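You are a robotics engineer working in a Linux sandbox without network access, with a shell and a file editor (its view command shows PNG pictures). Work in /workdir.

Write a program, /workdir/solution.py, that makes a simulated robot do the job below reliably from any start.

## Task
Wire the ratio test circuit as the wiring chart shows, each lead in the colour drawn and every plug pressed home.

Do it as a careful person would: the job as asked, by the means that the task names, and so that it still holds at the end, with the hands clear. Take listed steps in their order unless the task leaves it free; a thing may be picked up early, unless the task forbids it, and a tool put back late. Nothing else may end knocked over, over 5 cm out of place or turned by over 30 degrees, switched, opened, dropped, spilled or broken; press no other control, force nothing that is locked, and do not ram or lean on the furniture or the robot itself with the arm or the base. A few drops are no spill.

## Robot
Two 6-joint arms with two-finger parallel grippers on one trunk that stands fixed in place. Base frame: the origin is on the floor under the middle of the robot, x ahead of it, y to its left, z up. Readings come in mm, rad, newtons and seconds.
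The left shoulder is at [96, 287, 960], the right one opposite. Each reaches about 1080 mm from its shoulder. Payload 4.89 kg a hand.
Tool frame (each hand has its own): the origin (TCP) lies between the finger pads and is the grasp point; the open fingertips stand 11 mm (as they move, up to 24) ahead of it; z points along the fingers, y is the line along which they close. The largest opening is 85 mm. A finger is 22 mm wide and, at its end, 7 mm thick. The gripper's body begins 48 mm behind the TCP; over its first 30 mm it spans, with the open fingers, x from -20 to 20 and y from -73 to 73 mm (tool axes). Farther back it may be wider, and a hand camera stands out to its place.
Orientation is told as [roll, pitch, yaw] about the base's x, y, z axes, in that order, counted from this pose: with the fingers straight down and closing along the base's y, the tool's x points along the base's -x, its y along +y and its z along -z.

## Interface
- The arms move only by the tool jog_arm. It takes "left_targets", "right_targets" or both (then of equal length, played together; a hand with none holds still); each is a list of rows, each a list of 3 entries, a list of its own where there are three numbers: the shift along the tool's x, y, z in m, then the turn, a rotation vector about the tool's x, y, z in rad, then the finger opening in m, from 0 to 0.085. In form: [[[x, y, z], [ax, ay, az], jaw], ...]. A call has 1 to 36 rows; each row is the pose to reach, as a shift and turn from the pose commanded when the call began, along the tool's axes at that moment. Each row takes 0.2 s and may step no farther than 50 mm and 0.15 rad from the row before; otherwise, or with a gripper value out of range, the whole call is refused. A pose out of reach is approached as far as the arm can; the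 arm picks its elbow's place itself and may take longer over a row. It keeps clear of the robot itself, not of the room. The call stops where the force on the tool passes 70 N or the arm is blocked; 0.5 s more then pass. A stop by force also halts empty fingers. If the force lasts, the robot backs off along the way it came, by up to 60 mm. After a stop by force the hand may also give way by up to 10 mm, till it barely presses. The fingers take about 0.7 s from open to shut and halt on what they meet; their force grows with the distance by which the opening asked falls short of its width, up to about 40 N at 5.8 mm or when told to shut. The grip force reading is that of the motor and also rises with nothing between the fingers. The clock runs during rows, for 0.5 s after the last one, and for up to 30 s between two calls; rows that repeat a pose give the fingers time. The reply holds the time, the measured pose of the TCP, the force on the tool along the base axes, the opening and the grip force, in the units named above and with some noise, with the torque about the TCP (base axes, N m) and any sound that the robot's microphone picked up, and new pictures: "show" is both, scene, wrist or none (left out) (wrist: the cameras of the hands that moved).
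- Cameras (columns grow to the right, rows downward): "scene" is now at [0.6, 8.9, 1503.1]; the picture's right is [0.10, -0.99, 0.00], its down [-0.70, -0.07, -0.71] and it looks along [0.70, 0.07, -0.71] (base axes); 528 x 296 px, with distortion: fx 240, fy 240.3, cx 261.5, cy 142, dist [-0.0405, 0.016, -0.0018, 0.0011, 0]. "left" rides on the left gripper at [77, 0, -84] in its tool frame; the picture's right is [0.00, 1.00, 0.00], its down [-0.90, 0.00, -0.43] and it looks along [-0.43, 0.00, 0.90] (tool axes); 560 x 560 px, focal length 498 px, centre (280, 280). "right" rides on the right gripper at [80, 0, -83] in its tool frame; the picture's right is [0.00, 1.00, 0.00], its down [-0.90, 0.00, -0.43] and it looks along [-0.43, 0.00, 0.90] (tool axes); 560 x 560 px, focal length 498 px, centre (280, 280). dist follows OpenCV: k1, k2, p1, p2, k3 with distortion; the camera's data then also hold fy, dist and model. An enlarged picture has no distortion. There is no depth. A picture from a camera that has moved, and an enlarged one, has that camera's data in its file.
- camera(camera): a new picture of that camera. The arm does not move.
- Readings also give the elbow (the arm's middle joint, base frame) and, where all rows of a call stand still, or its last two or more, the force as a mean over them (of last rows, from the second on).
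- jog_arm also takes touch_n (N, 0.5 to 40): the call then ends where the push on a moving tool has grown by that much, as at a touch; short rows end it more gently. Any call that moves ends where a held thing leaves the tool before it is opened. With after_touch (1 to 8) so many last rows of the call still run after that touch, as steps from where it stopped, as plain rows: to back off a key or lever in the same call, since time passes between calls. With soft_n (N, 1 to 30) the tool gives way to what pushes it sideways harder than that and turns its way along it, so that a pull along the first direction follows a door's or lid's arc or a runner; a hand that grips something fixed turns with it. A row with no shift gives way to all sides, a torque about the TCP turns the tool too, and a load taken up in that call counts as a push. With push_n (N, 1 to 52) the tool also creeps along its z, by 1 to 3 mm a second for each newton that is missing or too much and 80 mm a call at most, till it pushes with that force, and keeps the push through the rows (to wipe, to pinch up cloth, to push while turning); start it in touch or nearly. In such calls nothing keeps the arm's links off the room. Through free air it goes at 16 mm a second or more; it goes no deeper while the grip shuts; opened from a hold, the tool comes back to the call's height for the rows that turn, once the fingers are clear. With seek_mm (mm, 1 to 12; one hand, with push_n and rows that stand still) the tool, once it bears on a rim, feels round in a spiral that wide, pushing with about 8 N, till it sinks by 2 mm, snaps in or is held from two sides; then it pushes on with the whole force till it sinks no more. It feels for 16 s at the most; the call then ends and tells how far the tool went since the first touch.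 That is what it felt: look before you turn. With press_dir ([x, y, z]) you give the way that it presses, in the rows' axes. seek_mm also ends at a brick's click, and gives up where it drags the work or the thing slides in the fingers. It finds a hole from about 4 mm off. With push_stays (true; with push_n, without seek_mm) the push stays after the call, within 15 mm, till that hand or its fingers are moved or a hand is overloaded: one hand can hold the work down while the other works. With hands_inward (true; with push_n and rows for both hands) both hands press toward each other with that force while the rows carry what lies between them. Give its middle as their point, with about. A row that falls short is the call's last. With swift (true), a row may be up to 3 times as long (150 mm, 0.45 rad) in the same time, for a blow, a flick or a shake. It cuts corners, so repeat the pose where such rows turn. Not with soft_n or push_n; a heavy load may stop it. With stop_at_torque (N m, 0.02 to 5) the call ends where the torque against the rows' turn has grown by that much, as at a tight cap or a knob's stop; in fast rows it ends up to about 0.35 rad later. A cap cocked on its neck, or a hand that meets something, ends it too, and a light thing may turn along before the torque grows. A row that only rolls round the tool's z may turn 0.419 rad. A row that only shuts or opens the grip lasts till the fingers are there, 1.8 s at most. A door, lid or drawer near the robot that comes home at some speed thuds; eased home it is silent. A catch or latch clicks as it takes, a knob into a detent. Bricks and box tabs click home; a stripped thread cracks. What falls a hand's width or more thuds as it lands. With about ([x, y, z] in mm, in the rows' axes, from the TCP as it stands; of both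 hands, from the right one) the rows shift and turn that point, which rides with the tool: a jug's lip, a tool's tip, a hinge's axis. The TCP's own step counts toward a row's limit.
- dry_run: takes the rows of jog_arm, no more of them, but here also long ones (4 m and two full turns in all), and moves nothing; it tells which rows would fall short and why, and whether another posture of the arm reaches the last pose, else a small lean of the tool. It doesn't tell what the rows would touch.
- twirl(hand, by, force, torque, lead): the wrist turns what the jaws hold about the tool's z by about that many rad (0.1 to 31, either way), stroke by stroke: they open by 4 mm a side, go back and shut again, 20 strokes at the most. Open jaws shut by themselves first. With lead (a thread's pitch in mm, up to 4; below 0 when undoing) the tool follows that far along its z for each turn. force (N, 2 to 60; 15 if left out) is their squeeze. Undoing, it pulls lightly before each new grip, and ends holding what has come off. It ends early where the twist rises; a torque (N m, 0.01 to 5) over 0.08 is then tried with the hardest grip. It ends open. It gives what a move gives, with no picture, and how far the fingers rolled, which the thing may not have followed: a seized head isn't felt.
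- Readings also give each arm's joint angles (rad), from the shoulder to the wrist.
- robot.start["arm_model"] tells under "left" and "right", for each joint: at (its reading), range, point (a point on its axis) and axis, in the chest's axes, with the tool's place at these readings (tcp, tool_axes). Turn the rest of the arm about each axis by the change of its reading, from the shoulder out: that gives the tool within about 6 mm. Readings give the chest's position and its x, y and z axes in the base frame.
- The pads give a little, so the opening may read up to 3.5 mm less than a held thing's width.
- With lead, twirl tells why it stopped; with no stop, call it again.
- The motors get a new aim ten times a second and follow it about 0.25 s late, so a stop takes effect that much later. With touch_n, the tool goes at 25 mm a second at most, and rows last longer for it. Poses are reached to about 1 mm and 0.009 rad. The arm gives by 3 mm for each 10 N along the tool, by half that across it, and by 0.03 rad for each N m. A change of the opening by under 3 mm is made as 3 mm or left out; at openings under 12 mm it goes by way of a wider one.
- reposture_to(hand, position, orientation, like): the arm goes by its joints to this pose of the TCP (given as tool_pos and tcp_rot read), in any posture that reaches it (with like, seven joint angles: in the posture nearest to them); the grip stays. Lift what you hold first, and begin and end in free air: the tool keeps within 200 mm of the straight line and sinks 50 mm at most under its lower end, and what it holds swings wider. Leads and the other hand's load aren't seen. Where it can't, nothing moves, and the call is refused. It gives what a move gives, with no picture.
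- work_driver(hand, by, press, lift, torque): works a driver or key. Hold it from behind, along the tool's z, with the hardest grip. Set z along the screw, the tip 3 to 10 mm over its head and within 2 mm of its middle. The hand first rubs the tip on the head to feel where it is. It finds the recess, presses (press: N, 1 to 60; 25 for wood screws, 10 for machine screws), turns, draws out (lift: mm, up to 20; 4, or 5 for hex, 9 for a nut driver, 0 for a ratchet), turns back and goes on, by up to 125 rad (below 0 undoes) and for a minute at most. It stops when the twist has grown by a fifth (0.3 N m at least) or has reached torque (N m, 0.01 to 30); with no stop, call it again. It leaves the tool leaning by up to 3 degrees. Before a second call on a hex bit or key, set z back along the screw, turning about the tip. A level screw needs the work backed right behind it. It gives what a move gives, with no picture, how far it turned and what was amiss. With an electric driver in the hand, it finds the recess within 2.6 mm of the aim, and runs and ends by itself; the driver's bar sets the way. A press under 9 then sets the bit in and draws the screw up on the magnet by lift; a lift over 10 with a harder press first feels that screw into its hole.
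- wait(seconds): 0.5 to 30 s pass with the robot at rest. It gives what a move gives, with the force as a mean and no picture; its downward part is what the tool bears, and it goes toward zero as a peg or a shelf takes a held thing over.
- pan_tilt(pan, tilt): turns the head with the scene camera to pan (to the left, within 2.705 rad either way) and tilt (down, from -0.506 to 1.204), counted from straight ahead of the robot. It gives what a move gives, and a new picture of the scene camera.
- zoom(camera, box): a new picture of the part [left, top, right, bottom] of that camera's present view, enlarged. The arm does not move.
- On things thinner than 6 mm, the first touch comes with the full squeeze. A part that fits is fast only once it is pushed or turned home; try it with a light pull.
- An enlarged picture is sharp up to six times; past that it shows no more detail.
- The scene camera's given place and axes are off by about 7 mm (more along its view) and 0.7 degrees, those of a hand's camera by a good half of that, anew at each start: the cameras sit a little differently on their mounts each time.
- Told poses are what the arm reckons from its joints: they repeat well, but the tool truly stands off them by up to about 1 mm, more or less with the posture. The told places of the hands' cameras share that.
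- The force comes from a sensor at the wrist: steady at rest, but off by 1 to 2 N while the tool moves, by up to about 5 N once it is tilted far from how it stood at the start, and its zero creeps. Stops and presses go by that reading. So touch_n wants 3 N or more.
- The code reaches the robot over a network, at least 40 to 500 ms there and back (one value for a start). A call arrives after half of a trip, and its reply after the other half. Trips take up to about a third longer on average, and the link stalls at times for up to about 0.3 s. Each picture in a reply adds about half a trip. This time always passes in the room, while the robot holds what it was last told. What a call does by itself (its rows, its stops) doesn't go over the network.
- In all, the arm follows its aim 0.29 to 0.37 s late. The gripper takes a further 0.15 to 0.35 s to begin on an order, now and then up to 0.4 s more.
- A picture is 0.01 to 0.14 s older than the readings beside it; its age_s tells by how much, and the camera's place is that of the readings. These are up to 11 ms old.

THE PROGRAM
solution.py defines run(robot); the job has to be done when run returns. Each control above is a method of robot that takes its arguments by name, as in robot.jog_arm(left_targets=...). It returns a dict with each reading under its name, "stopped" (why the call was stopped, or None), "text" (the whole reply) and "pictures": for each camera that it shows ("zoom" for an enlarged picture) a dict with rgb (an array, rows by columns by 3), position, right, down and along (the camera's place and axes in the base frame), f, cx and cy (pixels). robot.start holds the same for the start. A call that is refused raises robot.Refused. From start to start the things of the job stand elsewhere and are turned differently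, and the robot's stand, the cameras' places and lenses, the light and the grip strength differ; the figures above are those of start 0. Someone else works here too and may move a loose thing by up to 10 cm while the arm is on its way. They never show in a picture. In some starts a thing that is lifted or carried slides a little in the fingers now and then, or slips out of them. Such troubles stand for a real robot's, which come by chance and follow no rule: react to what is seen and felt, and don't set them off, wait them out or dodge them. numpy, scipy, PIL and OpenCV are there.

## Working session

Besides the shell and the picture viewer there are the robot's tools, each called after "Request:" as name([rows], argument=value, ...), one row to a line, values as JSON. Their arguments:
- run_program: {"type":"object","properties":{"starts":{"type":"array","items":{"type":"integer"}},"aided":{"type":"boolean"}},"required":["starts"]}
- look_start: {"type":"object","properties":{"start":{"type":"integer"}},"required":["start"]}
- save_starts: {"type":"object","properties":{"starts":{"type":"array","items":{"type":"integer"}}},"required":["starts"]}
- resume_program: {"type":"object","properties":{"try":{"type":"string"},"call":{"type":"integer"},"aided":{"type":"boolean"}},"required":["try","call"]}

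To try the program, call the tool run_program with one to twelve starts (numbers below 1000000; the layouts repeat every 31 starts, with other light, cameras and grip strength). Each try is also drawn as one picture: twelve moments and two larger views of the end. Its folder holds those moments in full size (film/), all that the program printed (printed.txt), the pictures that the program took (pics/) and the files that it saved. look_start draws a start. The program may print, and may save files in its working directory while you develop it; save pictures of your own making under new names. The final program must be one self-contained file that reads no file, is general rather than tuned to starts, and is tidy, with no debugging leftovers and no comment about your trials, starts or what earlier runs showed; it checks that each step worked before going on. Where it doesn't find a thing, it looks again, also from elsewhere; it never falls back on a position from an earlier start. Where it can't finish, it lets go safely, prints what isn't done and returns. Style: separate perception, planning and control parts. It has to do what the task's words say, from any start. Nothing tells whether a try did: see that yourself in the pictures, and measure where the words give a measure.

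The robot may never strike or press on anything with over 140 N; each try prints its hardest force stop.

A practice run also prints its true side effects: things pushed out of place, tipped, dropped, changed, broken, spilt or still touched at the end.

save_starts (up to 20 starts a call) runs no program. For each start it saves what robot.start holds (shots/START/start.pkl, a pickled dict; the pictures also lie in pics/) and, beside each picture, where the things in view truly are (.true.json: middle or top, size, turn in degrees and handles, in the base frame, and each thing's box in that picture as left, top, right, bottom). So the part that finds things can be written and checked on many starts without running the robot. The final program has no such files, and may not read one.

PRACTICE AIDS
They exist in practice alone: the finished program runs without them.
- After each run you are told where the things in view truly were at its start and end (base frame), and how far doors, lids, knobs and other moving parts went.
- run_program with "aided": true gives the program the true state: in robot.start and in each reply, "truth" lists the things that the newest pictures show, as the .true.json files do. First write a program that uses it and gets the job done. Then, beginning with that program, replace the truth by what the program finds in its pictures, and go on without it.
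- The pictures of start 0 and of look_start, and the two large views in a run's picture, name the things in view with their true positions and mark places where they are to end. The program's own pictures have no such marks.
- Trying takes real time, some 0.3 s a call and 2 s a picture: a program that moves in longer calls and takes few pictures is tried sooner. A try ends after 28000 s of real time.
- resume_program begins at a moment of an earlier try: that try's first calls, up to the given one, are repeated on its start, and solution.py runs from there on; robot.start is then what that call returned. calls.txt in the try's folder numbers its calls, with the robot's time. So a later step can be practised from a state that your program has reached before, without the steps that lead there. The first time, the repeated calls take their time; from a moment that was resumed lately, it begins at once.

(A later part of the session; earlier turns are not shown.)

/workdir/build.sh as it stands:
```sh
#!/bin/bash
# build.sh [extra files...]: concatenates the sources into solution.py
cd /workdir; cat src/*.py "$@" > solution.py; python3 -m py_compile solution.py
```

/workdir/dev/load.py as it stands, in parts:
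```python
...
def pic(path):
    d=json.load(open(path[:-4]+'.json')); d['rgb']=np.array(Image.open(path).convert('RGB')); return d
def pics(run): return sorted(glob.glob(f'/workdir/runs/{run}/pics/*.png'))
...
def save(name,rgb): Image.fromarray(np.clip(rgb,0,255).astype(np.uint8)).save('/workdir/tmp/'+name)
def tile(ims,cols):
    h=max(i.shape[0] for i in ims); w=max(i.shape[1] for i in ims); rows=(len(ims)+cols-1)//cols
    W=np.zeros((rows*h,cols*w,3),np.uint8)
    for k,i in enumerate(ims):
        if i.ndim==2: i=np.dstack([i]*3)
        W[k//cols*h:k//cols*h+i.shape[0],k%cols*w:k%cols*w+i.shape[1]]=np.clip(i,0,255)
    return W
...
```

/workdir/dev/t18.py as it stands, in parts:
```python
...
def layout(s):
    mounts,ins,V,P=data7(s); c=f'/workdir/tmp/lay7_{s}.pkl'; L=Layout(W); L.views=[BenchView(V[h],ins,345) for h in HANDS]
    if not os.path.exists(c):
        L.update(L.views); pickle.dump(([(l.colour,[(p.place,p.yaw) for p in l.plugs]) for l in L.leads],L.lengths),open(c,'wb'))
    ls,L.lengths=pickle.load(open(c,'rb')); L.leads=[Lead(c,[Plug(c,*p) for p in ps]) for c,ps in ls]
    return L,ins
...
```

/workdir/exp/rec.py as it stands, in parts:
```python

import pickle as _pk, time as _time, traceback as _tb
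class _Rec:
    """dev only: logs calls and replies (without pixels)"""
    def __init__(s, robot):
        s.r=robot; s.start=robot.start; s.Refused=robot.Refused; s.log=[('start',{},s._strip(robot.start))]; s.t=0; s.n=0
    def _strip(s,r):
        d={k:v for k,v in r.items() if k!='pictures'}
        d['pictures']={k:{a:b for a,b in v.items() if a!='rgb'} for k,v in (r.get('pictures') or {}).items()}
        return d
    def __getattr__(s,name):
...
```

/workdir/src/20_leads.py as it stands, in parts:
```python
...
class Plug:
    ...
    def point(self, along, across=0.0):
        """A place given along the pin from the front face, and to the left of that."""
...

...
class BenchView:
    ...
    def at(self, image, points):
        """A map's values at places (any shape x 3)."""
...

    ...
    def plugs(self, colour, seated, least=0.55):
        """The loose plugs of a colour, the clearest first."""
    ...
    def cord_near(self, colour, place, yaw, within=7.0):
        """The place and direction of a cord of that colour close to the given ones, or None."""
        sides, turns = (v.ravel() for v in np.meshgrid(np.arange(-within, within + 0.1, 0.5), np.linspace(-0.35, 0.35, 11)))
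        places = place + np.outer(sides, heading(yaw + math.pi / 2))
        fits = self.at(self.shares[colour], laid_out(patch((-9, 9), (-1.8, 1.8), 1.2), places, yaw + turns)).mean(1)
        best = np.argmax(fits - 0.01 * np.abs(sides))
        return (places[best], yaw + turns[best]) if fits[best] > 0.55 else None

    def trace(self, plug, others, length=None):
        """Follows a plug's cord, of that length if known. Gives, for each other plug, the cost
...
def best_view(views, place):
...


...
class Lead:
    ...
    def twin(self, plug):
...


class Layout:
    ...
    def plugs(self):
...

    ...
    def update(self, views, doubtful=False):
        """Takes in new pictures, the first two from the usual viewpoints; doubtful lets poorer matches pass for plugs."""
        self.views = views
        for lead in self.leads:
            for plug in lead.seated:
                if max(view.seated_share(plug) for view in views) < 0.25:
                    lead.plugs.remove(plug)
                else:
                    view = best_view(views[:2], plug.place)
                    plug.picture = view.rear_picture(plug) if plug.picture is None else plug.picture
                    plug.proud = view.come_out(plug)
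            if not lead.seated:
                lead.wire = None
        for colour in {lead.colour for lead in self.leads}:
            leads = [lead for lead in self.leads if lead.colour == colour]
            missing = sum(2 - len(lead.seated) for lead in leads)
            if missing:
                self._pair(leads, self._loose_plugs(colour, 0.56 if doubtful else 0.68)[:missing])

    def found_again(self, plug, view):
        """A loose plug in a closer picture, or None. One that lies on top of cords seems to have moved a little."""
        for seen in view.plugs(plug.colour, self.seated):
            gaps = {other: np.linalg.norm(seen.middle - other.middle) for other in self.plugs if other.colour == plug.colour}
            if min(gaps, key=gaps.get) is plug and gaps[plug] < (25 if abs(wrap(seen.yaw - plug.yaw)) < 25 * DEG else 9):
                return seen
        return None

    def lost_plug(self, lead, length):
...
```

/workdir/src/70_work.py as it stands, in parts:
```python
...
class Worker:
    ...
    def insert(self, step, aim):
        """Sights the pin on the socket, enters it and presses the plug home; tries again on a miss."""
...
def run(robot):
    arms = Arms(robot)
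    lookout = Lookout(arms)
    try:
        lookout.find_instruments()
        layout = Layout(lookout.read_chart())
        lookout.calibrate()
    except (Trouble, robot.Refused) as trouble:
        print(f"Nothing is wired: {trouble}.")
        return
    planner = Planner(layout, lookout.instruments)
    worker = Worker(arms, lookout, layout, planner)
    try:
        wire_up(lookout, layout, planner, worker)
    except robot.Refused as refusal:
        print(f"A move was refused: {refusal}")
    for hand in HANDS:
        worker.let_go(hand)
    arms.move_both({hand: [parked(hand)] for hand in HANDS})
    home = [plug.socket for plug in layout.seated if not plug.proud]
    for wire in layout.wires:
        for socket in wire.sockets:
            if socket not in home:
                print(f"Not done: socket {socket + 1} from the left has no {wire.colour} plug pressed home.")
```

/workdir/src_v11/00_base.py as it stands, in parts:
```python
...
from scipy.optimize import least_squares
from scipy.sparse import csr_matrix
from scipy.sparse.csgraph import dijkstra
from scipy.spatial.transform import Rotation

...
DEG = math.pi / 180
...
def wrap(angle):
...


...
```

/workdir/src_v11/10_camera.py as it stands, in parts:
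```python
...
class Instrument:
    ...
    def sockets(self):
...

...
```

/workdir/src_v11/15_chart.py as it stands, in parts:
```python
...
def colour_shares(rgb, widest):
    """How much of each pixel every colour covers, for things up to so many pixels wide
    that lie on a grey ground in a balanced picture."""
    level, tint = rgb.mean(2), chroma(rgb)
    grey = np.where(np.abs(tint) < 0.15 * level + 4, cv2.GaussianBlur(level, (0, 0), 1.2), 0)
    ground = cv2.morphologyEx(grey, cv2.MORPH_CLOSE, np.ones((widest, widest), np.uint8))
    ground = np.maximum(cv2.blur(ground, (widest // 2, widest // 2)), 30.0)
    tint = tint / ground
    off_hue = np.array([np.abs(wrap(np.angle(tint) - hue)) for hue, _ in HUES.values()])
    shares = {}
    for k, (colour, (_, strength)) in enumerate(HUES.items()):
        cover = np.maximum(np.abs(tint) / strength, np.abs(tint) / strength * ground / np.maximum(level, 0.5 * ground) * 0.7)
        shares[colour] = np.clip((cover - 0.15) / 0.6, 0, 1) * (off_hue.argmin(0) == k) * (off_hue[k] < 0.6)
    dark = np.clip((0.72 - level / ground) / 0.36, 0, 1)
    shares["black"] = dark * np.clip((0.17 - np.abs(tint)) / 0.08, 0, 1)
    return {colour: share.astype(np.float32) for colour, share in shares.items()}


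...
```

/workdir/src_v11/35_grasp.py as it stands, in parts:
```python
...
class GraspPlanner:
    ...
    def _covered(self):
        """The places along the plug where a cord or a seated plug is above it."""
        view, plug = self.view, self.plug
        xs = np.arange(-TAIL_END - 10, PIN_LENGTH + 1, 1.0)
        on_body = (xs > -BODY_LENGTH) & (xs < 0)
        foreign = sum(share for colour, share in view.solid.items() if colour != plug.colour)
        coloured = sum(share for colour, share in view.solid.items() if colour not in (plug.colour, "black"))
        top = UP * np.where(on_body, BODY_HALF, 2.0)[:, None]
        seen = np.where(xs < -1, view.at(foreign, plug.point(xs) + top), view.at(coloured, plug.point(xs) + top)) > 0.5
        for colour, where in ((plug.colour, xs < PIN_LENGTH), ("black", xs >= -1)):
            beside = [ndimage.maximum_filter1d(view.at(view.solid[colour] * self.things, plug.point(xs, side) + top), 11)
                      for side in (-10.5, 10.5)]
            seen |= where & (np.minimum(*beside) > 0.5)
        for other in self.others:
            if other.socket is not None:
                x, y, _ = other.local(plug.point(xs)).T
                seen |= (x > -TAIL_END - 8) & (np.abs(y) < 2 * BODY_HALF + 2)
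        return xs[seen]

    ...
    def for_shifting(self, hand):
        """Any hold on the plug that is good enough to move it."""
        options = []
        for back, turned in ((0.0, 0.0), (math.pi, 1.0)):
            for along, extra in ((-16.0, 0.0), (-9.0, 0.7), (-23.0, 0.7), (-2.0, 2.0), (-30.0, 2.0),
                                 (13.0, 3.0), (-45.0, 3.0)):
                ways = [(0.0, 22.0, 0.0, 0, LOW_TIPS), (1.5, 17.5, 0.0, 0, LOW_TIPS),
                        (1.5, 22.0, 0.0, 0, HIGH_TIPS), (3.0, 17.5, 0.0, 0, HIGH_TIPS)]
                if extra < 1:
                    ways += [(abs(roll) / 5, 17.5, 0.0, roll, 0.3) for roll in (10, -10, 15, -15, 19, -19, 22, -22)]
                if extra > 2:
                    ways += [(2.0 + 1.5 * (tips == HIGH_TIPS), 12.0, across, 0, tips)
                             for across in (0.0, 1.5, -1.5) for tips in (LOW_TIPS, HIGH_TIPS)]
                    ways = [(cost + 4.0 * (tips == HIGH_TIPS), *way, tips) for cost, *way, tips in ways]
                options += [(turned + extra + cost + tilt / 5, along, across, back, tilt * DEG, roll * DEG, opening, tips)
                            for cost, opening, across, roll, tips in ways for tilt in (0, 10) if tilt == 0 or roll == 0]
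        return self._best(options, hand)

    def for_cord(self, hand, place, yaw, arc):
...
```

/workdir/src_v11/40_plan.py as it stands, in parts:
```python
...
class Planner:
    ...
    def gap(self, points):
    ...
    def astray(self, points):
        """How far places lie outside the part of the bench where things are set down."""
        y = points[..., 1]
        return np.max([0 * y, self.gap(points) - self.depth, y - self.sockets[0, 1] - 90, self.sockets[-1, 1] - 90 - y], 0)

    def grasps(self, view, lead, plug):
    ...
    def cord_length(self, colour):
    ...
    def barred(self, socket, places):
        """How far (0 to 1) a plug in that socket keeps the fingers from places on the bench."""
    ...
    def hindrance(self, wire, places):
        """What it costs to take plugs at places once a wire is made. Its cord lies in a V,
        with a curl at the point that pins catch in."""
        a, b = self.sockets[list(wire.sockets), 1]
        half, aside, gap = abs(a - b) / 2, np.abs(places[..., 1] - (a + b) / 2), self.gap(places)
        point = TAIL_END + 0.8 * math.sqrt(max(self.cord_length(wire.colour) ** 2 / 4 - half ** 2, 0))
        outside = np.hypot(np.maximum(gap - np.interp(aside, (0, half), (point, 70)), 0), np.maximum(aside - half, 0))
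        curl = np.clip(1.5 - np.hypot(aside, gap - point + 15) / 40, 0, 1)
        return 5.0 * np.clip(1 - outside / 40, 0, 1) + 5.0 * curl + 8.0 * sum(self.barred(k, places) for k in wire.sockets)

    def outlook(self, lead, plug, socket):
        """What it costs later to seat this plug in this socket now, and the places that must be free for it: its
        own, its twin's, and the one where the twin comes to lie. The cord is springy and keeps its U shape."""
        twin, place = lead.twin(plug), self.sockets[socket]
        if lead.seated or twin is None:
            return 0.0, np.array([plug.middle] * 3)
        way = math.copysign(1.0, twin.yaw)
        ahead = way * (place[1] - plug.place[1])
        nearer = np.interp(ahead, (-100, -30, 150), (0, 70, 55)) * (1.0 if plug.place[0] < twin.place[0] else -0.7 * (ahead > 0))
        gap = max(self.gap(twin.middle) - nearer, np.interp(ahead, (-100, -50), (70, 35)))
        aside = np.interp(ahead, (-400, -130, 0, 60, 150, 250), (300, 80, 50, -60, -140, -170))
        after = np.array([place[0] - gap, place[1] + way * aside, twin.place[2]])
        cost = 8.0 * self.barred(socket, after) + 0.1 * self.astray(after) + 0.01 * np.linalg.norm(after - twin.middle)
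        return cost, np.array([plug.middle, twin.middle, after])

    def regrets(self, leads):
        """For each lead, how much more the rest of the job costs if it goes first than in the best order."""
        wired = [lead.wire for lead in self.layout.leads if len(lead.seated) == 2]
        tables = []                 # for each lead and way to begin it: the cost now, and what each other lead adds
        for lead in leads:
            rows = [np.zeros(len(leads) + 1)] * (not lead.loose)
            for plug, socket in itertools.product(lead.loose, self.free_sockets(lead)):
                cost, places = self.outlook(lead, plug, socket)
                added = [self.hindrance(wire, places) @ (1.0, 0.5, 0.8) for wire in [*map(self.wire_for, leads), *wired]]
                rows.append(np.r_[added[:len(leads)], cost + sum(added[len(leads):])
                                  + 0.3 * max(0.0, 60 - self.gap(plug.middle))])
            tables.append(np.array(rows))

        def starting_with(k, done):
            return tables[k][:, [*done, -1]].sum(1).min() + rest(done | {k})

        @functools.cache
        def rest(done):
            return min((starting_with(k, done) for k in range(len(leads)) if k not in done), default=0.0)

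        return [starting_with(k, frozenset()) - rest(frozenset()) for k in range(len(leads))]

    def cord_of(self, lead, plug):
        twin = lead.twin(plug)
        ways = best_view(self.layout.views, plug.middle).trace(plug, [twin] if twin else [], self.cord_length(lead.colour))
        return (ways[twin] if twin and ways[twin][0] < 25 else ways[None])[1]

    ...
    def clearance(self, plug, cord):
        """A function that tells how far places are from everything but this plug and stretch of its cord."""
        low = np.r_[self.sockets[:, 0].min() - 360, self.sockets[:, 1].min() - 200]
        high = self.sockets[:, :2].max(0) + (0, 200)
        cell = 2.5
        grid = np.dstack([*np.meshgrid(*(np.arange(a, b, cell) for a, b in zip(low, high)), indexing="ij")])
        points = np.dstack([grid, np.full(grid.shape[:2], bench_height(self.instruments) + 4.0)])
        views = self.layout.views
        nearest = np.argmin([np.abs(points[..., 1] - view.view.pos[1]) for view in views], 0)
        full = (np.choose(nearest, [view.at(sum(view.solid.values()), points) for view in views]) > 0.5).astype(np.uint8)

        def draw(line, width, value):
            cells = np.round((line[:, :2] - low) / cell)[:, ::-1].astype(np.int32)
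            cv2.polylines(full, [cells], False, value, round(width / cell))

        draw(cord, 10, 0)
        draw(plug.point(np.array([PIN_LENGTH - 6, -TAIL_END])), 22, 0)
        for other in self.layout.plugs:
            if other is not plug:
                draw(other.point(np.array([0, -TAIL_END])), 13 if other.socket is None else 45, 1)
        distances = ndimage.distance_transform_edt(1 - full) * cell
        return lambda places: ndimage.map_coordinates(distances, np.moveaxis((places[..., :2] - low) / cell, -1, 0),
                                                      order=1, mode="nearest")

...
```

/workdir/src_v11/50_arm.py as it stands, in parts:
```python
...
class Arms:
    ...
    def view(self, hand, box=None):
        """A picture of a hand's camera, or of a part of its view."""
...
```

```bash
cd /workdir && python3 - <<'E'
def sub(p,a,b):
    s=open(p).read(); assert s.count(a)==1,(p,a); open(p,'w').write(s.replace(a,b))
sub('src/00_base.py','from scipy.sparse import csr_matrix\nfrom scipy.sparse.csgraph import dijkstra\n','')
sub('src/15_chart.py','''        cover = np.maximum(np.abs(tint) / strength, np.abs(tint) / strength * ground / np.maximum(level, 0.5 * ground) * 0.7)
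''','''        cover = np.abs(tint) / strength * np.maximum(1.0, 0.7 * ground / np.maximum(level, 0.5 * ground))
''')
sub('src/20_leads.py','''        sides, turns = (v.ravel() for v in np.meshgrid(np.arange(-within, within + 0.1, 0.5), np.linspace(-0.35, 0.35, 11)))
''','''        sides, turns = map(np.ravel, np.meshgrid(np.arange(-within, within + 0.1, 0.5), np.linspace(-0.35, 0.35, 11)))
''')
sub('src/20_leads.py','''        """Takes in new pictures, the first two from the usual viewpoints; doubtful lets poorer matches pass for plugs."""
''','''        """Takes in new pictures, the first two from the usual viewpoints.
        With doubtful, poorer matches pass for plugs."""
''')
sub('src/20_leads.py','''            gaps = {other: np.linalg.norm(seen.middle - other.middle) for other in self.plugs if other.colour == plug.colour}
            if min(gaps, key=gaps.get) is plug and gaps[plug] < (25 if abs(wrap(seen.yaw - plug.yaw)) < 25 * DEG else 9):
''','''            gaps = {other: np.linalg.norm(seen.middle - other.middle)
                    for other in self.plugs if other.colour == plug.colour}
            alike = abs(wrap(seen.yaw - plug.yaw)) < 25 * DEG
            if min(gaps, key=gaps.get) is plug and gaps[plug] < (25 if alike else 9):
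''')
sub('src/35_grasp.py','''            beside = [ndimage.maximum_filter1d(view.at(view.solid[colour] * self.things, plug.point(xs, side) + top), 11)
                      for side in (-10.5, 10.5)]
''','''            cords = view.solid[colour] * self.things
            beside = [ndimage.maximum_filter1d(view.at(cords, plug.point(xs, side) + top), 11)
                      for side in (-10.5, 10.5)]
''')
sub('src/35_grasp.py','''                options += [(turned + extra + cost + tilt / 5, along, across, back, tilt * DEG, roll * DEG, opening, tips)
                            for cost, opening, across, roll, tips in ways for tilt in (0, 10) if tilt == 0 or roll == 0]
''','''                options += [(turned + extra + cost + tilt / 5, along, across, back, tilt * DEG, roll * DEG,
                             opening, tips)
                            for cost, opening, across, roll, tips in ways for tilt in (0, 10) if tilt == 0 or roll == 0]
''')
sub('src/40_plan.py','''        y = points[..., 1]
        return np.max([0 * y, self.gap(points) - self.depth, y - self.sockets[0, 1] - 90, self.sockets[-1, 1] - 90 - y], 0)
''','''        y, (left, right) = points[..., 1], self.sockets[[0, -1], 1]
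        return np.max([0 * y, self.gap(points) - self.depth, y - left - 90, right - 90 - y], 0)
''')
sub('src/40_plan.py','''        return 5.0 * np.clip(1 - outside / 40, 0, 1) + 5.0 * curl + 8.0 * sum(self.barred(k, places) for k in wire.sockets)
''','''        barred = sum(self.barred(socket, places) for socket in wire.sockets)
        return 5.0 * np.clip(1 - outside / 40, 0, 1) + 5.0 * curl + 8.0 * barred
''')
sub('src/40_plan.py','''        nearer = np.interp(ahead, (-100, -30, 150), (0, 70, 55)) * (1.0 if plug.place[0] < twin.place[0] else -0.7 * (ahead > 0))
''','''        nearer = np.interp(ahead, (-100, -30, 150), (0, 70, 55))
        nearer *= 1.0 if plug.place[0] < twin.place[0] else -0.7 * (ahead > 0)
''')
sub('src/40_plan.py','''                added = [self.hindrance(wire, places) @ (1.0, 0.5, 0.8) for wire in [*map(self.wire_for, leads), *wired]]
''','''                added = [self.hindrance(wire, places) @ (1.0, 0.5, 0.8) for wire in wires]
''')
sub('src/40_plan.py','''        wired = [lead.wire for lead in self.layout.leads if len(lead.seated) == 2]
        tables''','''        wires = [*map(self.wire_for, leads), *(lead.wire for lead in self.layout.leads if len(lead.seated) == 2)]
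        tables''')
sub('src/40_plan.py','''        ways = best_view(self.layout.views, plug.middle).trace(plug, [twin] if twin else [], self.cord_length(lead.colour))
''','''        view = best_view(self.layout.views, plug.middle)
        ways = view.trace(plug, [twin] if twin else [], self.cord_length(lead.colour))
''')
sub('src/40_plan.py','''        full = (np.choose(nearest, [view.at(sum(view.solid.values()), points) for view in views]) > 0.5).astype(np.uint8)
''','''        covers = [view.at(sum(view.solid.values()), points) for view in views]
        full = (np.choose(nearest, covers) > 0.5).astype(np.uint8)
''')
E
./build.sh; awk 'length>120{print FILENAME": "FNR": "length}' src/*.py; cd dev; python3 t13.py 012_start11 0 5 11 13 27; cat ../exp/wrap.py | head -70
```

```text
0 red@[793. 268.] left sock 0 cost 0.4 [body c0.0 x-18 arc0 o24 t10 r0 y-54 z27 sl0] 3.6 0.4 {'red': 121, 'yellow': 118, 'green': 90, 'blue': 73, 'black': 90}
5 yellow@[ 806. -205.] right sock 12 cost 3.5 [body c3.5 x-18 arc0 o19 t10 r-12 y77 z30 sl0] 3.6 0.1 {'red': 90, 'yellow': 129, 'green': 90, 'blue': 90, 'black': 90}
11 yellow@[838. 175.] left shift [-126.  -34.] tw 0 cost 20.3 [cord c2.5 x-157 arc120 o12 t4 r0 y56 z25 sl60] 1.4 1.0 {'red': 90, 'yellow': 90, 'green': 90, 'blue': 90, 'black': 90}
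13 yellow@[839. 174.] left shift [-100.  -58.] tw 0 cost 24.8 [cord c3.4 x-175 arc140 o12 t12 r0 y50 z26 sl59] 1.5 1.0 {'red': 90, 'yellow': 90, 'green': 90, 'blue': 90, 'black': 90}
27 yellow@[838. 174.] right shift [-43. -74.] tw 0 cost 48.2 [cord c1.5 x-244 arc220 o16 t4 r0 y-51 z25 sl59] 1.4 0.7 {'red': 90, 'yellow': 90, 'green': 90, 'blue': 90, 'black': 90}

import builtins as _bi
_run=run
def _desc(st):
    if st is None: return 'None'
    g=st.grasp
    return f'{st.plug.colour}@{st.plug.middle[:2].round()} {st.hand} '+(f'sock {st.socket}' if st.socket is not None else f'shift {st.shift[:2].round()} tw {st.twist/DEG:.0f}')+f' cost {st.cost:.1f} [{g.part} c{g.cost:.1f} x{st.plug.local(g.place)[0]:.0f} arc{g.arc:.0f} o{g.opening:.0f} t{g.pose.tilt/DEG:.0f} r{g.pose.roll/DEG:.0f} y{g.pose.yaw/DEG:.0f} z{g.pose.pos[2]-740:.0f} sl{np.linalg.norm(g.slide):.0f}]'
def run(robot):
    np.set_printoptions(precision=1,suppress=True,linewidth=200)
    rec=_Rec(robot); log=open('log.txt','w'); states=[]; said=[]
    def npic(): return sum(len(r.get('pictures',{})) for n,k,r in rec.log[1:])
    def L(*a): log.write(f'[{rec.n} t{rec.t:.0f} p{npic()}] '+' '.join(map(str,a))+'\n'); log.flush()
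    def P(*a):
        L('>>',*a)
        if 'seated in' not in a[0]: said.append(' '.join(map(str,a)))
    G=globals(); G['print']=P
    def hook(owner,name,after):
        f=owner[name] if isinstance(owner,dict) else getattr(owner,name)
        def g(*a,**k):
            t=_time.process_time(); r=f(*a,**k); after(r,_time.process_time()-t,*a); return r
        if isinstance(owner,dict): owner[name]=g
        else: setattr(owner,name,g)
    def cal(r,dt,s):
        _pk.dump(dict(mount=s.arms.mount,seen={h:[(i.centre,i.yaw,i.count) for i in s.seen_by[h]] for h in HANDS},ins=[(i.centre,i.yaw,i.count) for i in s.instruments]),open('cal.pkl','wb'))
    def nxt(st,dt,s):
        lay=s.layout
        L('STEP',len(states),_desc(st),f'{dt:.1f}s','try',st and st.lead.tries,'n',len(lay.seated),len(lay.plugs),{k[:3]:round(v) for k,v in lay.certainty.items() if v<80})
        states.append(dict(nv=len(lay.views),n=rec.n,pic=npic(),leads=[(l.colour,[(p.place.copy(),p.yaw,p.score,p.socket) for p in l.plugs],l.wire and l.wire.sockets) for l in lay.leads],
            lengths=dict(lay.lengths),certainty=dict(lay.certainty),failures=list(s.failures),tries=[l.tries for l in lay.leads],depth=s.depth,
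            step=st and dict(place=st.grasp.place,pose=(st.grasp.pose.pos,st.grasp.pose.yaw,st.grasp.pose.tilt,st.grasp.pose.roll),opening=st.grasp.opening,shift=st.shift,socket=st.socket,hand=st.hand,desc=_desc(st))))
        _pk.dump(states,open('states.pkl','wb'))
    hook(Lookout,'calibrate',cal); hook(Planner,'next_step',nxt)
    hook(Worker,'look_again',lambda r,dt,s,st: L('   again',_desc(st)))
    hook(Arms,'grip',lambda r,dt,s,h,j: L('   grip',j,'->',r) if j==0 else None)
    hook(G,'fit_hold',lambda r,dt,v,p,e,oe: L('   hold',r.place,f'tilt {r.tilt/DEG:.1f} cl {r.clarity:.2f} exp',e.place))
    hook(G,'find_ring',lambda r,dt,v,p,y: L('   ring',None if r is None else r-p))
    hook(Worker,'enter',lambda r,dt,s,h,*a: L('   enter',r,s.arms.force(h)))
    hook(Worker,'press_home',lambda r,dt,s,h,aim,f: L('   home',r,s.arms.force(h),f'{aim.depth(s.arms.pose(h)):.1f}'))
    hook(Arms,'move_both',lambda r,dt,s,paths: L('   STOP',r.replace('the force on the tool changed by as much as was asked','touch').split(';')[0],[(s.pose(h).pos,s.force(h),s.opening(h)) for h in paths]) if r else None)
    try: _run(rec)
    except BaseException:
        L(_tb.format_exc()); said.append(_tb.format_exc()[-300:])
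    finally:
        rec.save(); L('END')
    _bi.print(len(states),'steps',len(said),'remarks;',said[-2:])
```

```bash
cd /workdir && python3 - <<'E'
def sub(p,a,b):
    s=open(p).read(); assert s.count(a)==1,(p,a); open(p,'w').write(s.replace(a,b))
sub('src/70_work.py','''    except robot.Refused as refusal:
        print(f"A move was refused: {refusal}")
''','''    except Exception as error:      # whatever it is, the hands still have to let go
        print(f"The work was broken off: {error!r}")
''')
E
./build.sh exp/rec.py exp/wrap.py
```

```text
(no output)
```

Request:
run_program(starts=[12,13,14,15,16,17,18,19])

```text
start 12: the program ran to its end; ended at 933 s after 353 calls; force stops 0; side effects: none; picture: runs/014_start12/film.png
truly, at the start (base frame, mm): red patch lead middle [803.0, 383.0, 743.0]; red test plug middle [827.0, 264.0, 746.0], turned -179.0 degrees; red test plug middle [783.0, 263.0, 746.0], turned -179.0 degrees; black patch lead middle [652.0, 266.0, 743.0]; black test plug middle [651.0, 92.0, 746.0], turned 160.0 degrees; black test plug middle [610.0, 107.0, 746.0], turned 160.0 degrees; red patch lead middle [703.0, -269.0, 743.0]; red test plug middle [706.0, -152.0, 747.0], turned -12.0 degrees; red test plug middle [746.0, -153.0, 746.0], turned -10.0 degrees; blue patch lead middle [814.0, 133.0, 743.0]; blue test plug middle [822.0, 12.0, 746.0], turned 173.0 degrees; blue test plug middle [778.0, 17.0, 746.0], turned 173.0 degrees; blue patch lead middle [713.0, 377.0, 743.0]; blue test plug middle [747.0, 261.0, 746.0], turned -174.0 degrees; blue test plug middle [703.0, 256.0, 746.0], turned -174.0 degrees; yellow patch lead middle [835.0, -201.0, 743.0]
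truly, at the end (base frame, mm): red patch lead middle [772.0, 316.0, 762.0]; red test plug middle [858.0, 210.0, 780.0], turned -90.0 degrees; red test plug middle [858.0, 420.0, 780.0], turned -90.0 degrees; black patch lead middle [727.0, 108.0, 756.0]; black test plug middle [858.0, 300.0, 780.0], turned -90.0 degrees; black test plug middle [856.0, -80.0, 780.0], turned -90.0 degrees; red patch lead middle [755.0, -96.0, 761.0]; red test plug middle [858.0, 10.0, 780.0], turned -90.0 degrees; blue patch lead middle [787.0, 241.0, 768.0]; blue test plug middle [858.0, 340.0, 780.0], turned -90.0 degrees; blue test plug middle [857.0, 130.0, 780.0], turned -91.0 degrees; blue patch lead middle [810.0, 301.0, 762.0]; blue test plug middle [858.0, 170.0, 780.0], turned -90.0 degrees; blue test plug middle [858.0, 380.0, 780.0], turned -90.0 degrees; yellow patch lead middle [756.0, -226.0, 760.0]; yellow test plug middle [858.0, -290.0, 780.0], turned -90.0 degrees
17 steps 0 remarks; []

start 13: the program ran to its end; ended at 968 s after 385 calls; force stops 0; side effects: none; picture: runs/014_start13/film.png
truly, at the start (base frame, mm): red patch lead middle [817.0, 387.0, 743.0]; red test plug middle [826.0, 266.0, 746.0], turned 174.0 degrees; red test plug middle [783.0, 271.0, 746.0], turned 174.0 degrees; black patch lead middle [685.0, 366.0, 743.0]; black test plug middle [654.0, 199.0, 746.0], turned 165.0 degrees; black test plug middle [612.0, 211.0, 746.0], turned 168.0 degrees; red patch lead middle [652.0, -181.0, 743.0]; red test plug middle [641.0, -60.0, 746.0], turned -6.0 degrees; red test plug middle [685.0, -64.0, 746.0], turned -6.0 degrees; blue patch lead middle [794.0, 203.0, 743.0]; blue test plug middle [829.0, 102.0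, 746.0], turned -165.0 degrees; blue test plug middle [786.0, 91.0, 746.0], turned -165.0 degrees; blue patch lead middle [717.0, 407.0, 745.0]; blue test plug middle [742.0, 288.0, 746.0], turned -175.0 degrees; blue test plug middle [702.0, 290.0, 747.0], turned -174.0 degrees; yellow patch lead middle [830.0, -238.0, 743.0]
truly, at the end (base frame, mm): red patch lead middle [802.0, 395.0, 762.0]; red test plug middle [858.0, 260.0, 780.0], turned -90.0 degrees; red test plug middle [857.0, 470.0, 780.0], turned -90.0 degrees; black patch lead middle [749.0, 160.0, 761.0]; black test plug middle [857.0, -30.0, 780.0], turned -90.0 degrees; black test plug middle [858.0, 350.0, 780.0], turned -90.0 degrees; red patch lead middle [772.0, -45.0, 764.0]; red test plug middle [856.0, 60.0, 780.0], turned -90.0 degrees; blue patch lead middle [797.0, 312.0, 776.0]; blue test plug middle [858.0, 390.0, 780.0], turned -90.0 degrees; blue test plug middle [858.0, 180.0, 780.0], turned -90.0 degrees; blue patch lead middle [780.0, 350.0, 770.0]; blue test plug middle [858.0, 220.0, 780.0], turned -90.0 degrees; blue test plug middle [858.0, 430.0, 780.0], turned -90.0 degrees; yellow patch lead middle [755.0, -181.0, 761.0]; yellow test plug middle [858.0, -240.0, 780.0], turned -90.0 degrees
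22 steps 4 remarks; ['red plug: there is no room for the fingers', 'red plug: there is no room for the fingers']

start 14: the program ran to its end; ended at 9 s after 12 calls; force stops 0; side effects: none; picture: runs/014_start14/film.png
truly, at the start (base frame, mm): red patch lead middle [771.0, 626.0, 743.0]; red test plug middle [828.0, 519.0, 746.0], turned -161.0 degrees; red test plug middle [787.0, 505.0, 746.0], turned -162.0 degrees; black patch lead middle [615.0, 560.0, 743.0]; black test plug middle [661.0, 396.0, 746.0], turned -171.0 degrees; black test plug middle [618.0, 389.0, 746.0], turned -171.0 degrees; red patch lead middle [668.0, 44.0, 744.0]; red test plug middle [648.0, 165.0, 746.0], turned -6.0 degrees; red test plug middle [688.0, 162.0, 746.0], turned 3.0 degrees; blue patch lead middle [844.0, 353.0, 743.0]; blue test plug middle [845.0, 230.0, 746.0], turned 152.0 degrees; blue patch lead middle [702.0, 676.0, 756.0]; blue test plug middle [704.0, 556.0, 746.0], turned 71.0 degrees; blue test plug middle [675.0, 562.0, 746.0], turned 91.0 degrees; yellow patch lead middle [732.0, 57.0, 744.0]; yellow test plug middle [752.0, 175.0, 746.0], turned -17.0 degrees
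truly, at the end (base frame, mm): red patch lead middle [771.0, 626.0, 743.0]; black patch lead middle [615.0, 560.0, 743.0]; red patch lead middle [668.0, 44.0, 744.0]; red test plug middle [648.0, 165.0, 746.0], turned -6.0 degrees; red test plug middle [688.0, 162.0, 746.0], turned 3.0 degrees; blue patch lead middle [844.0, 353.0, 743.0]; blue test plug middle [845.0, 230.0, 746.0], turned 152.0 degrees; blue test plug middle [806.0, 250.0, 746.0], turned 152.0 degrees; blue patch lead middle [702.0, 676.0, 756.0]; yellow patch lead middle [732.0, 57.0, 744.0]; yellow test plug middle [752.0, 175.0, 746.0], turned -17.0 degrees; yellow test plug middle [793.0, 162.0, 746.0], turned -20.0 degrees; yellow patch lead middle [720.0, 214.0, 743.0]; yellow test plug middle [699.0, 333.0, 746.0], turned 0.0 degrees; yellow test plug middle [743.0, 333.0, 746.0], turned 0.0 degrees; green patch lead middle [650.0, 89.0, 743.0]
0 steps 1 remarks; ["Nothing is wired: the instruments' sockets were not found."]

start 15: the program ran to its end; ended at 1123 s after 435 calls; force stops 0; side effects: none; picture: runs/014_start15/film.png
truly, at the start (base frame, mm): red patch lead middle [814.0, 375.0, 743.0]; red test plug middle [823.0, 254.0, 746.0], turned 173.0 degrees; red test plug middle [779.0, 259.0, 746.0], turned 173.0 degrees; black patch lead middle [641.0, 365.0, 743.0]; black test plug middle [647.0, 194.0, 746.0], turned 175.0 degrees; black test plug middle [603.0, 198.0, 746.0], turned 175.0 degrees; red patch lead middle [747.0, -188.0, 743.0]; red test plug middle [690.0, -86.0, 746.0], turned 27.0 degrees; red test plug middle [729.0, -66.0, 746.0], turned 27.0 degrees; blue patch lead middle [822.0, 151.0, 743.0]; blue test plug middle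 [838.0, 31.0, 746.0], turned 177.0 degrees; blue test plug middle [794.0, 34.0, 746.0], turned 177.0 degrees; blue patch lead middle [711.0, 468.0, 743.0]; blue test plug middle [751.0, 354.0, 746.0], turned -171.0 degrees; blue test plug middle [707.0, 347.0, 746.0], turned -171.0 degrees; yellow patch lead middle [807.0, -233.0, 743.0]
truly, at the end (base frame, mm): red patch lead middle [771.0, 367.0, 762.0]; red test plug middle [857.0, 260.0, 780.0], turned -91.0 degrees; red test plug middle [858.0, 470.0, 780.0], turned -90.0 degrees; black patch lead middle [749.0, 160.0, 762.0]; black test plug middle [858.0, 350.0, 780.0], turned -90.0 degrees; red patch lead middle [756.0, -49.0, 759.0]; red test plug middle [858.0, 60.0, 780.0], turned -90.0 degrees; blue patch lead middle [788.0, 291.0, 768.0]; blue test plug middle [858.0, 390.0, 780.0], turned -90.0 degrees; blue test plug middle [858.0, 180.0, 780.0], turned -90.0 degrees; blue patch lead middle [775.0, 313.0, 769.0]; blue test plug middle [858.0, 220.0, 780.0], turned -90.0 degrees; blue test plug middle [858.0, 430.0, 780.0], turned -90.0 degrees; yellow patch lead middle [756.0, -176.0, 761.0]; yellow test plug middle [858.0, -240.0, 780.0], turned -90.0 degrees; yellow patch lead middle [763.0, 35.0, 763.0]
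20 steps 2 remarks; ['yellow plug: it slipped out', 'blue plug: there is no room for the fingers']

start 16: the program ran to its end; ended at 3900 s after 1612 calls; force stops 0; side effects: none; picture: runs/014_start16/film.png
truly, at the start (base frame, mm): red patch lead middle [821.0, 359.0, 743.0]; red test plug middle [834.0, 238.0, 746.0], turned 175.0 degrees; red test plug middle [790.0, 242.0, 746.0], turned 175.0 degrees; black patch lead middle [642.0, 283.0, 743.0]; black test plug middle [646.0, 110.0, 746.0], turned 166.0 degrees; black test plug middle [603.0, 120.0, 746.0], turned 166.0 degrees; red patch lead middle [755.0, -242.0, 743.0]; red test plug middle [696.0, -137.0, 746.0], turned 19.0 degrees; red test plug middle [737.0, -122.0, 746.0], turned 19.0 degrees; blue patch lead middle [809.0, 177.0, 744.0]; blue test plug middle [820.0, 71.0, 746.0], turned 171.0 degrees; blue test plug middle [776.0, 78.0, 746.0], turned 171.0 degrees; blue patch lead middle [706.0, 410.0, 743.0]; blue test plug middle [738.0, 293.0, 746.0], turned -175.0 degrees; blue test plug middle [694.0, 290.0, 746.0], turned -175.0 degrees; yellow patch lead middle [806.0, -153.0, 743.0]
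truly, at the end (base frame, mm): red patch lead middle [823.0, 393.0, 764.0]; red test plug middle [858.0, 260.0, 780.0], turned -90.0 degrees; red test plug middle [858.0, 470.0, 780.0], turned -90.0 degrees; black patch lead middle [725.0, 159.0, 756.0]; black test plug middle [858.0, 350.0, 780.0], turned -90.0 degrees; black test plug middle [858.0, -30.0, 780.0], turned -90.0 degrees; red patch lead middle [754.0, -43.0, 761.0]; red test plug middle [858.0, -150.0, 780.0], turned -90.0 degrees; blue patch lead middle [798.0, 289.0, 762.0]; blue test plug middle [804.0, 125.0, 747.0], turned 179.0 degrees; blue test plug middle [857.0, 390.0, 780.0], turned -90.0 degrees; blue patch lead middle [772.0, 327.0, 769.0]; blue test plug middle [857.0, 220.0, 780.0], turned -90.0 degrees; blue test plug middle [858.0, 430.0, 780.0], turned -90.0 degrees; yellow patch lead middle [756.0, -177.0, 762.0]; yellow test plug middle [858.0, -240.0, 780.0], turned -90.0 degrees
120 steps 104 remarks; ['blue plug: the fingers shut to 0.4 mm', 'Not done: socket 7 from the left has no blue plug pressed home.']

start 17: the program ran to its end; ended at 992 s after 358 calls; force stops 0; side effects: none; picture: runs/014_start17/film.png
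truly, at the start (base frame, mm): red patch lead middle [791.0, 358.0, 743.0]; red test plug middle [832.0, 244.0, 746.0], turned -171.0 degrees; red test plug middle [789.0, 236.0, 746.0], turned -171.0 degrees; black patch lead middle [606.0, 350.0, 743.0]; black test plug middle [663.0, 189.0, 746.0], turned -168.0 degrees; black test plug middle [620.0, 180.0, 746.0], turned -168.0 degrees; red patch lead middle [744.0, -302.0, 743.0]; red test plug middle [697.0, -191.0, 746.0], turned 12.0 degrees; red test plug middle [740.0, -181.0, 746.0], turned 12.0 degrees; blue patch lead middle [742.0, 131.0, 743.0]; blue test plug middle [817.0, 36.0, 746.0], turned -152.0 degrees; blue test plug middle [778.0, 15.0, 746.0], turned -152.0 degrees; blue patch lead middle [698.0, 390.0, 743.0]; blue test plug middle [739.0, 276.0, 746.0], turned -171.0 degrees; blue test plug middle [696.0, 269.0, 746.0], turned -171.0 degrees; yellow patch lead middle [787.0, -183.0, 743.0]
truly, at the end (base frame, mm): red patch lead middle [772.0, 317.0, 760.0]; red test plug middle [858.0, 210.0, 780.0], turned -90.0 degrees; red test plug middle [857.0, 420.0, 780.0], turned -90.0 degrees; black patch lead middle [749.0, 112.0, 759.0]; black test plug middle [858.0, 300.0, 780.0], turned -90.0 degrees; red patch lead middle [754.0, -95.0, 762.0]; red test plug middle [858.0, 10.0, 780.0], turned -90.0 degrees; blue patch lead middle [786.0, 240.0, 768.0]; blue test plug middle [858.0, 340.0, 780.0], turned -90.0 degrees; blue test plug middle [858.0, 130.0, 780.0], turned -91.0 degrees; blue patch lead middle [812.0, 297.0, 765.0]; blue test plug middle [858.0, 170.0, 780.0], turned -90.0 degrees; blue test plug middle [858.0, 380.0, 780.0], turned -90.0 degrees; yellow patch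 lead middle [756.0, -224.0, 761.0]; yellow test plug middle [858.0, -290.0, 780.0], turned -90.0 degrees; yellow patch lead middle [783.0, -11.0, 765.0]
17 steps 2 remarks; ["yellow plug: it can't be made out between the fingers", 'yellow plug: it is laid down again']

start 18: the program ran to its end; ended at 981 s after 386 calls; force stops 0; side effects: none; picture: runs/014_start18/film.png
truly, at the start (base frame, mm): red patch lead middle [831.0, 412.0, 743.0]; red test plug middle [823.0, 289.0, 746.0], turned 160.0 degrees; red test plug middle [781.0, 305.0, 746.0], turned 160.0 degrees; black patch lead middle [639.0, 431.0, 743.0]; black test plug middle [667.0, 263.0, 746.0], turned -178.0 degrees; black test plug middle [623.0, 261.0, 746.0], turned -178.0 degrees; red patch lead middle [751.0, -170.0, 743.0]; red test plug middle [701.0, -59.0, 746.0], turned 14.0 degrees; red test plug middle [744.0, -49.0, 746.0], turned 14.0 degrees; blue patch lead middle [783.0, 195.0, 743.0]; blue test plug middle [826.0, 91.0, 746.0], turned -153.0 degrees; blue test plug middle [786.0, 71.0, 746.0], turned -153.0 degrees; blue patch lead middle [710.0, 454.0, 743.0]; blue test plug middle [725.0, 334.0, 746.0], turned 177.0 degrees; blue test plug middle [681.0, 337.0, 746.0], turned 177.0 degrees; yellow patch lead middle [827.0, -188.0, 743.0]
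truly, at the end (base frame, mm): red patch lead middle [784.0, 418.0, 762.0]; red test plug middle [858.0, 310.0, 780.0], turned -90.0 degrees; red test plug middle [857.0, 520.0, 780.0], turned -90.0 degrees; black patch lead middle [750.0, 210.0, 759.0]; black test plug middle [857.0, 400.0, 780.0], turned -90.0 degrees; red patch lead middle [754.0, 4.0, 761.0]; red test plug middle [857.0, 110.0, 780.0], turned -90.0 degrees; blue patch lead middle [801.0, 363.0, 767.0]; blue test plug middle [858.0, 230.0, 780.0], turned -90.0 degrees; blue test plug middle [858.0, 440.0, 780.0], turned -90.0 degrees; blue patch lead middle [821.0, 401.0, 761.0]; blue test plug middle [858.0, 270.0, 780.0], turned -90.0 degrees; blue test plug middle [858.0, 480.0, 780.0], turned -90.0 degrees; yellow patch lead middle [756.0, -126.0, 761.0]; yellow patch lead middle [774.0, 86.0, 764.0]; yellow test plug middle [858.0, 190.0, 780.0], turned -90.0 degrees
19 steps 4 remarks; ["blue plug: it can't be made out between the fingers", 'blue plug: it is laid down again']

start 19: the program ran to its end; ended at 815 s after 334 calls; force stops 0; side effects: none; picture: runs/014_start19/film.png
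truly, at the start (base frame, mm): red patch lead middle [787.0, 381.0, 743.0]; red test plug middle [826.0, 266.0, 746.0], turned -172.0 degrees; red test plug middle [782.0, 260.0, 746.0], turned -172.0 degrees; black patch lead middle [645.0, 212.0, 743.0]; black test plug middle [659.0, 42.0, 746.0], turned 178.0 degrees; black test plug middle [615.0, 43.0, 746.0], turned 178.0 degrees; red patch lead middle [711.0, -291.0, 743.0]; red test plug middle [701.0, -170.0, 746.0], turned -6.0 degrees; red test plug middle [745.0, -175.0, 746.0], turned -6.0 degrees; blue patch lead middle [778.0, 52.0, 744.0]; blue test plug middle [823.0, -51.0, 746.0], turned -153.0 degrees; blue test plug middle [784.0, -71.0, 746.0], turned -153.0 degrees; blue patch lead middle [738.0, 335.0, 743.0]; blue test plug middle [734.0, 212.0, 746.0], turned 150.0 degrees; blue test plug middle [696.0, 233.0, 746.0], turned 150.0 degrees; yellow patch lead middle [803.0, -280.0, 743.0]
truly, at the end (base frame, mm): red patch lead middle [773.0, 318.0, 759.0]; red test plug middle [858.0, 210.0, 780.0], turned -90.0 degrees; red test plug middle [858.0, 420.0, 780.0], turned -90.0 degrees; black patch lead middle [750.0, 112.0, 761.0]; black test plug middle [858.0, 300.0, 780.0], turned -90.0 degrees; red patch lead middle [754.0, -96.0, 761.0]; red test plug middle [858.0, 10.0, 780.0], turned -90.0 degrees; blue patch lead middle [788.0, 243.0, 769.0]; blue test plug middle [857.0, 340.0, 780.0], turned -90.0 degrees; blue test plug middle [858.0, 130.0, 780.0], turned -90.0 degrees; blue patch lead middle [763.0, 273.0, 757.0]; blue test plug middle [858.0, 380.0, 780.0], turned -90.0 degrees; blue test plug middle [858.0, 170.0, 780.0], turned -90.0 degrees; yellow patch lead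 middle [755.0, -225.0, 761.0]; yellow test plug middle [856.0, -290.0, 780.0], turned -90.0 degrees; yellow patch lead middle [777.0, -17.0, 768.0]
16 steps 0 remarks; []
```

```bash
cd /workdir && ls runs/014_start14/pics | head -30; python3 - <<'E'
import sys; sys.path.insert(0,'dev')
from load import *
P=pics('014_start14')
ims=[cv2.resize(pic(p)['rgb'],None,fx=0.6,fy=0.6,interpolation=cv2.INTER_AREA) for p in P if 'scene' not in p]
sc=pic([p for p in P if 'scene' in p][0])['rgb']
save('v.png',np.vstack([tile([sc],1)[:, :528].repeat(1,0), np.zeros((4,528,3),np.uint8)]))
T=tile(ims,4); W=np.zeros((T.shape[0]+300,T.shape[1],3),np.uint8); W[:296,:528]=sc; W[300:]=T; save('v.png',W)
rec=pickle.load(open('runs/014_start14/rec.pkl','rb'))
print({k:v for k,v in rec[0][2].items() if k in('left_tool_pos','right_tool_pos','head pan, tilt','chest position')})
E
```

```text
000_left.json
000_left.png
000_right.json
000_right.png
000_scene.json
000_scene.png
002_left.json
002_left.png
003_right.json
003_right.png
005_left.json
005_left.png
006_right.json
006_right.png
009_left.json
009_left.png
010_right.json
010_right.png
012_left.json
012_left.png
013_right.json
013_right.png
{'left_tool_pos': [399.5, 508.5, 1071.5], 'right_tool_pos': [558.3, 49.4, 1065.6], 'chest position': [0.2, 0.1, 960.1], 'head pan, tilt': [0.485, 0.791]}
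```

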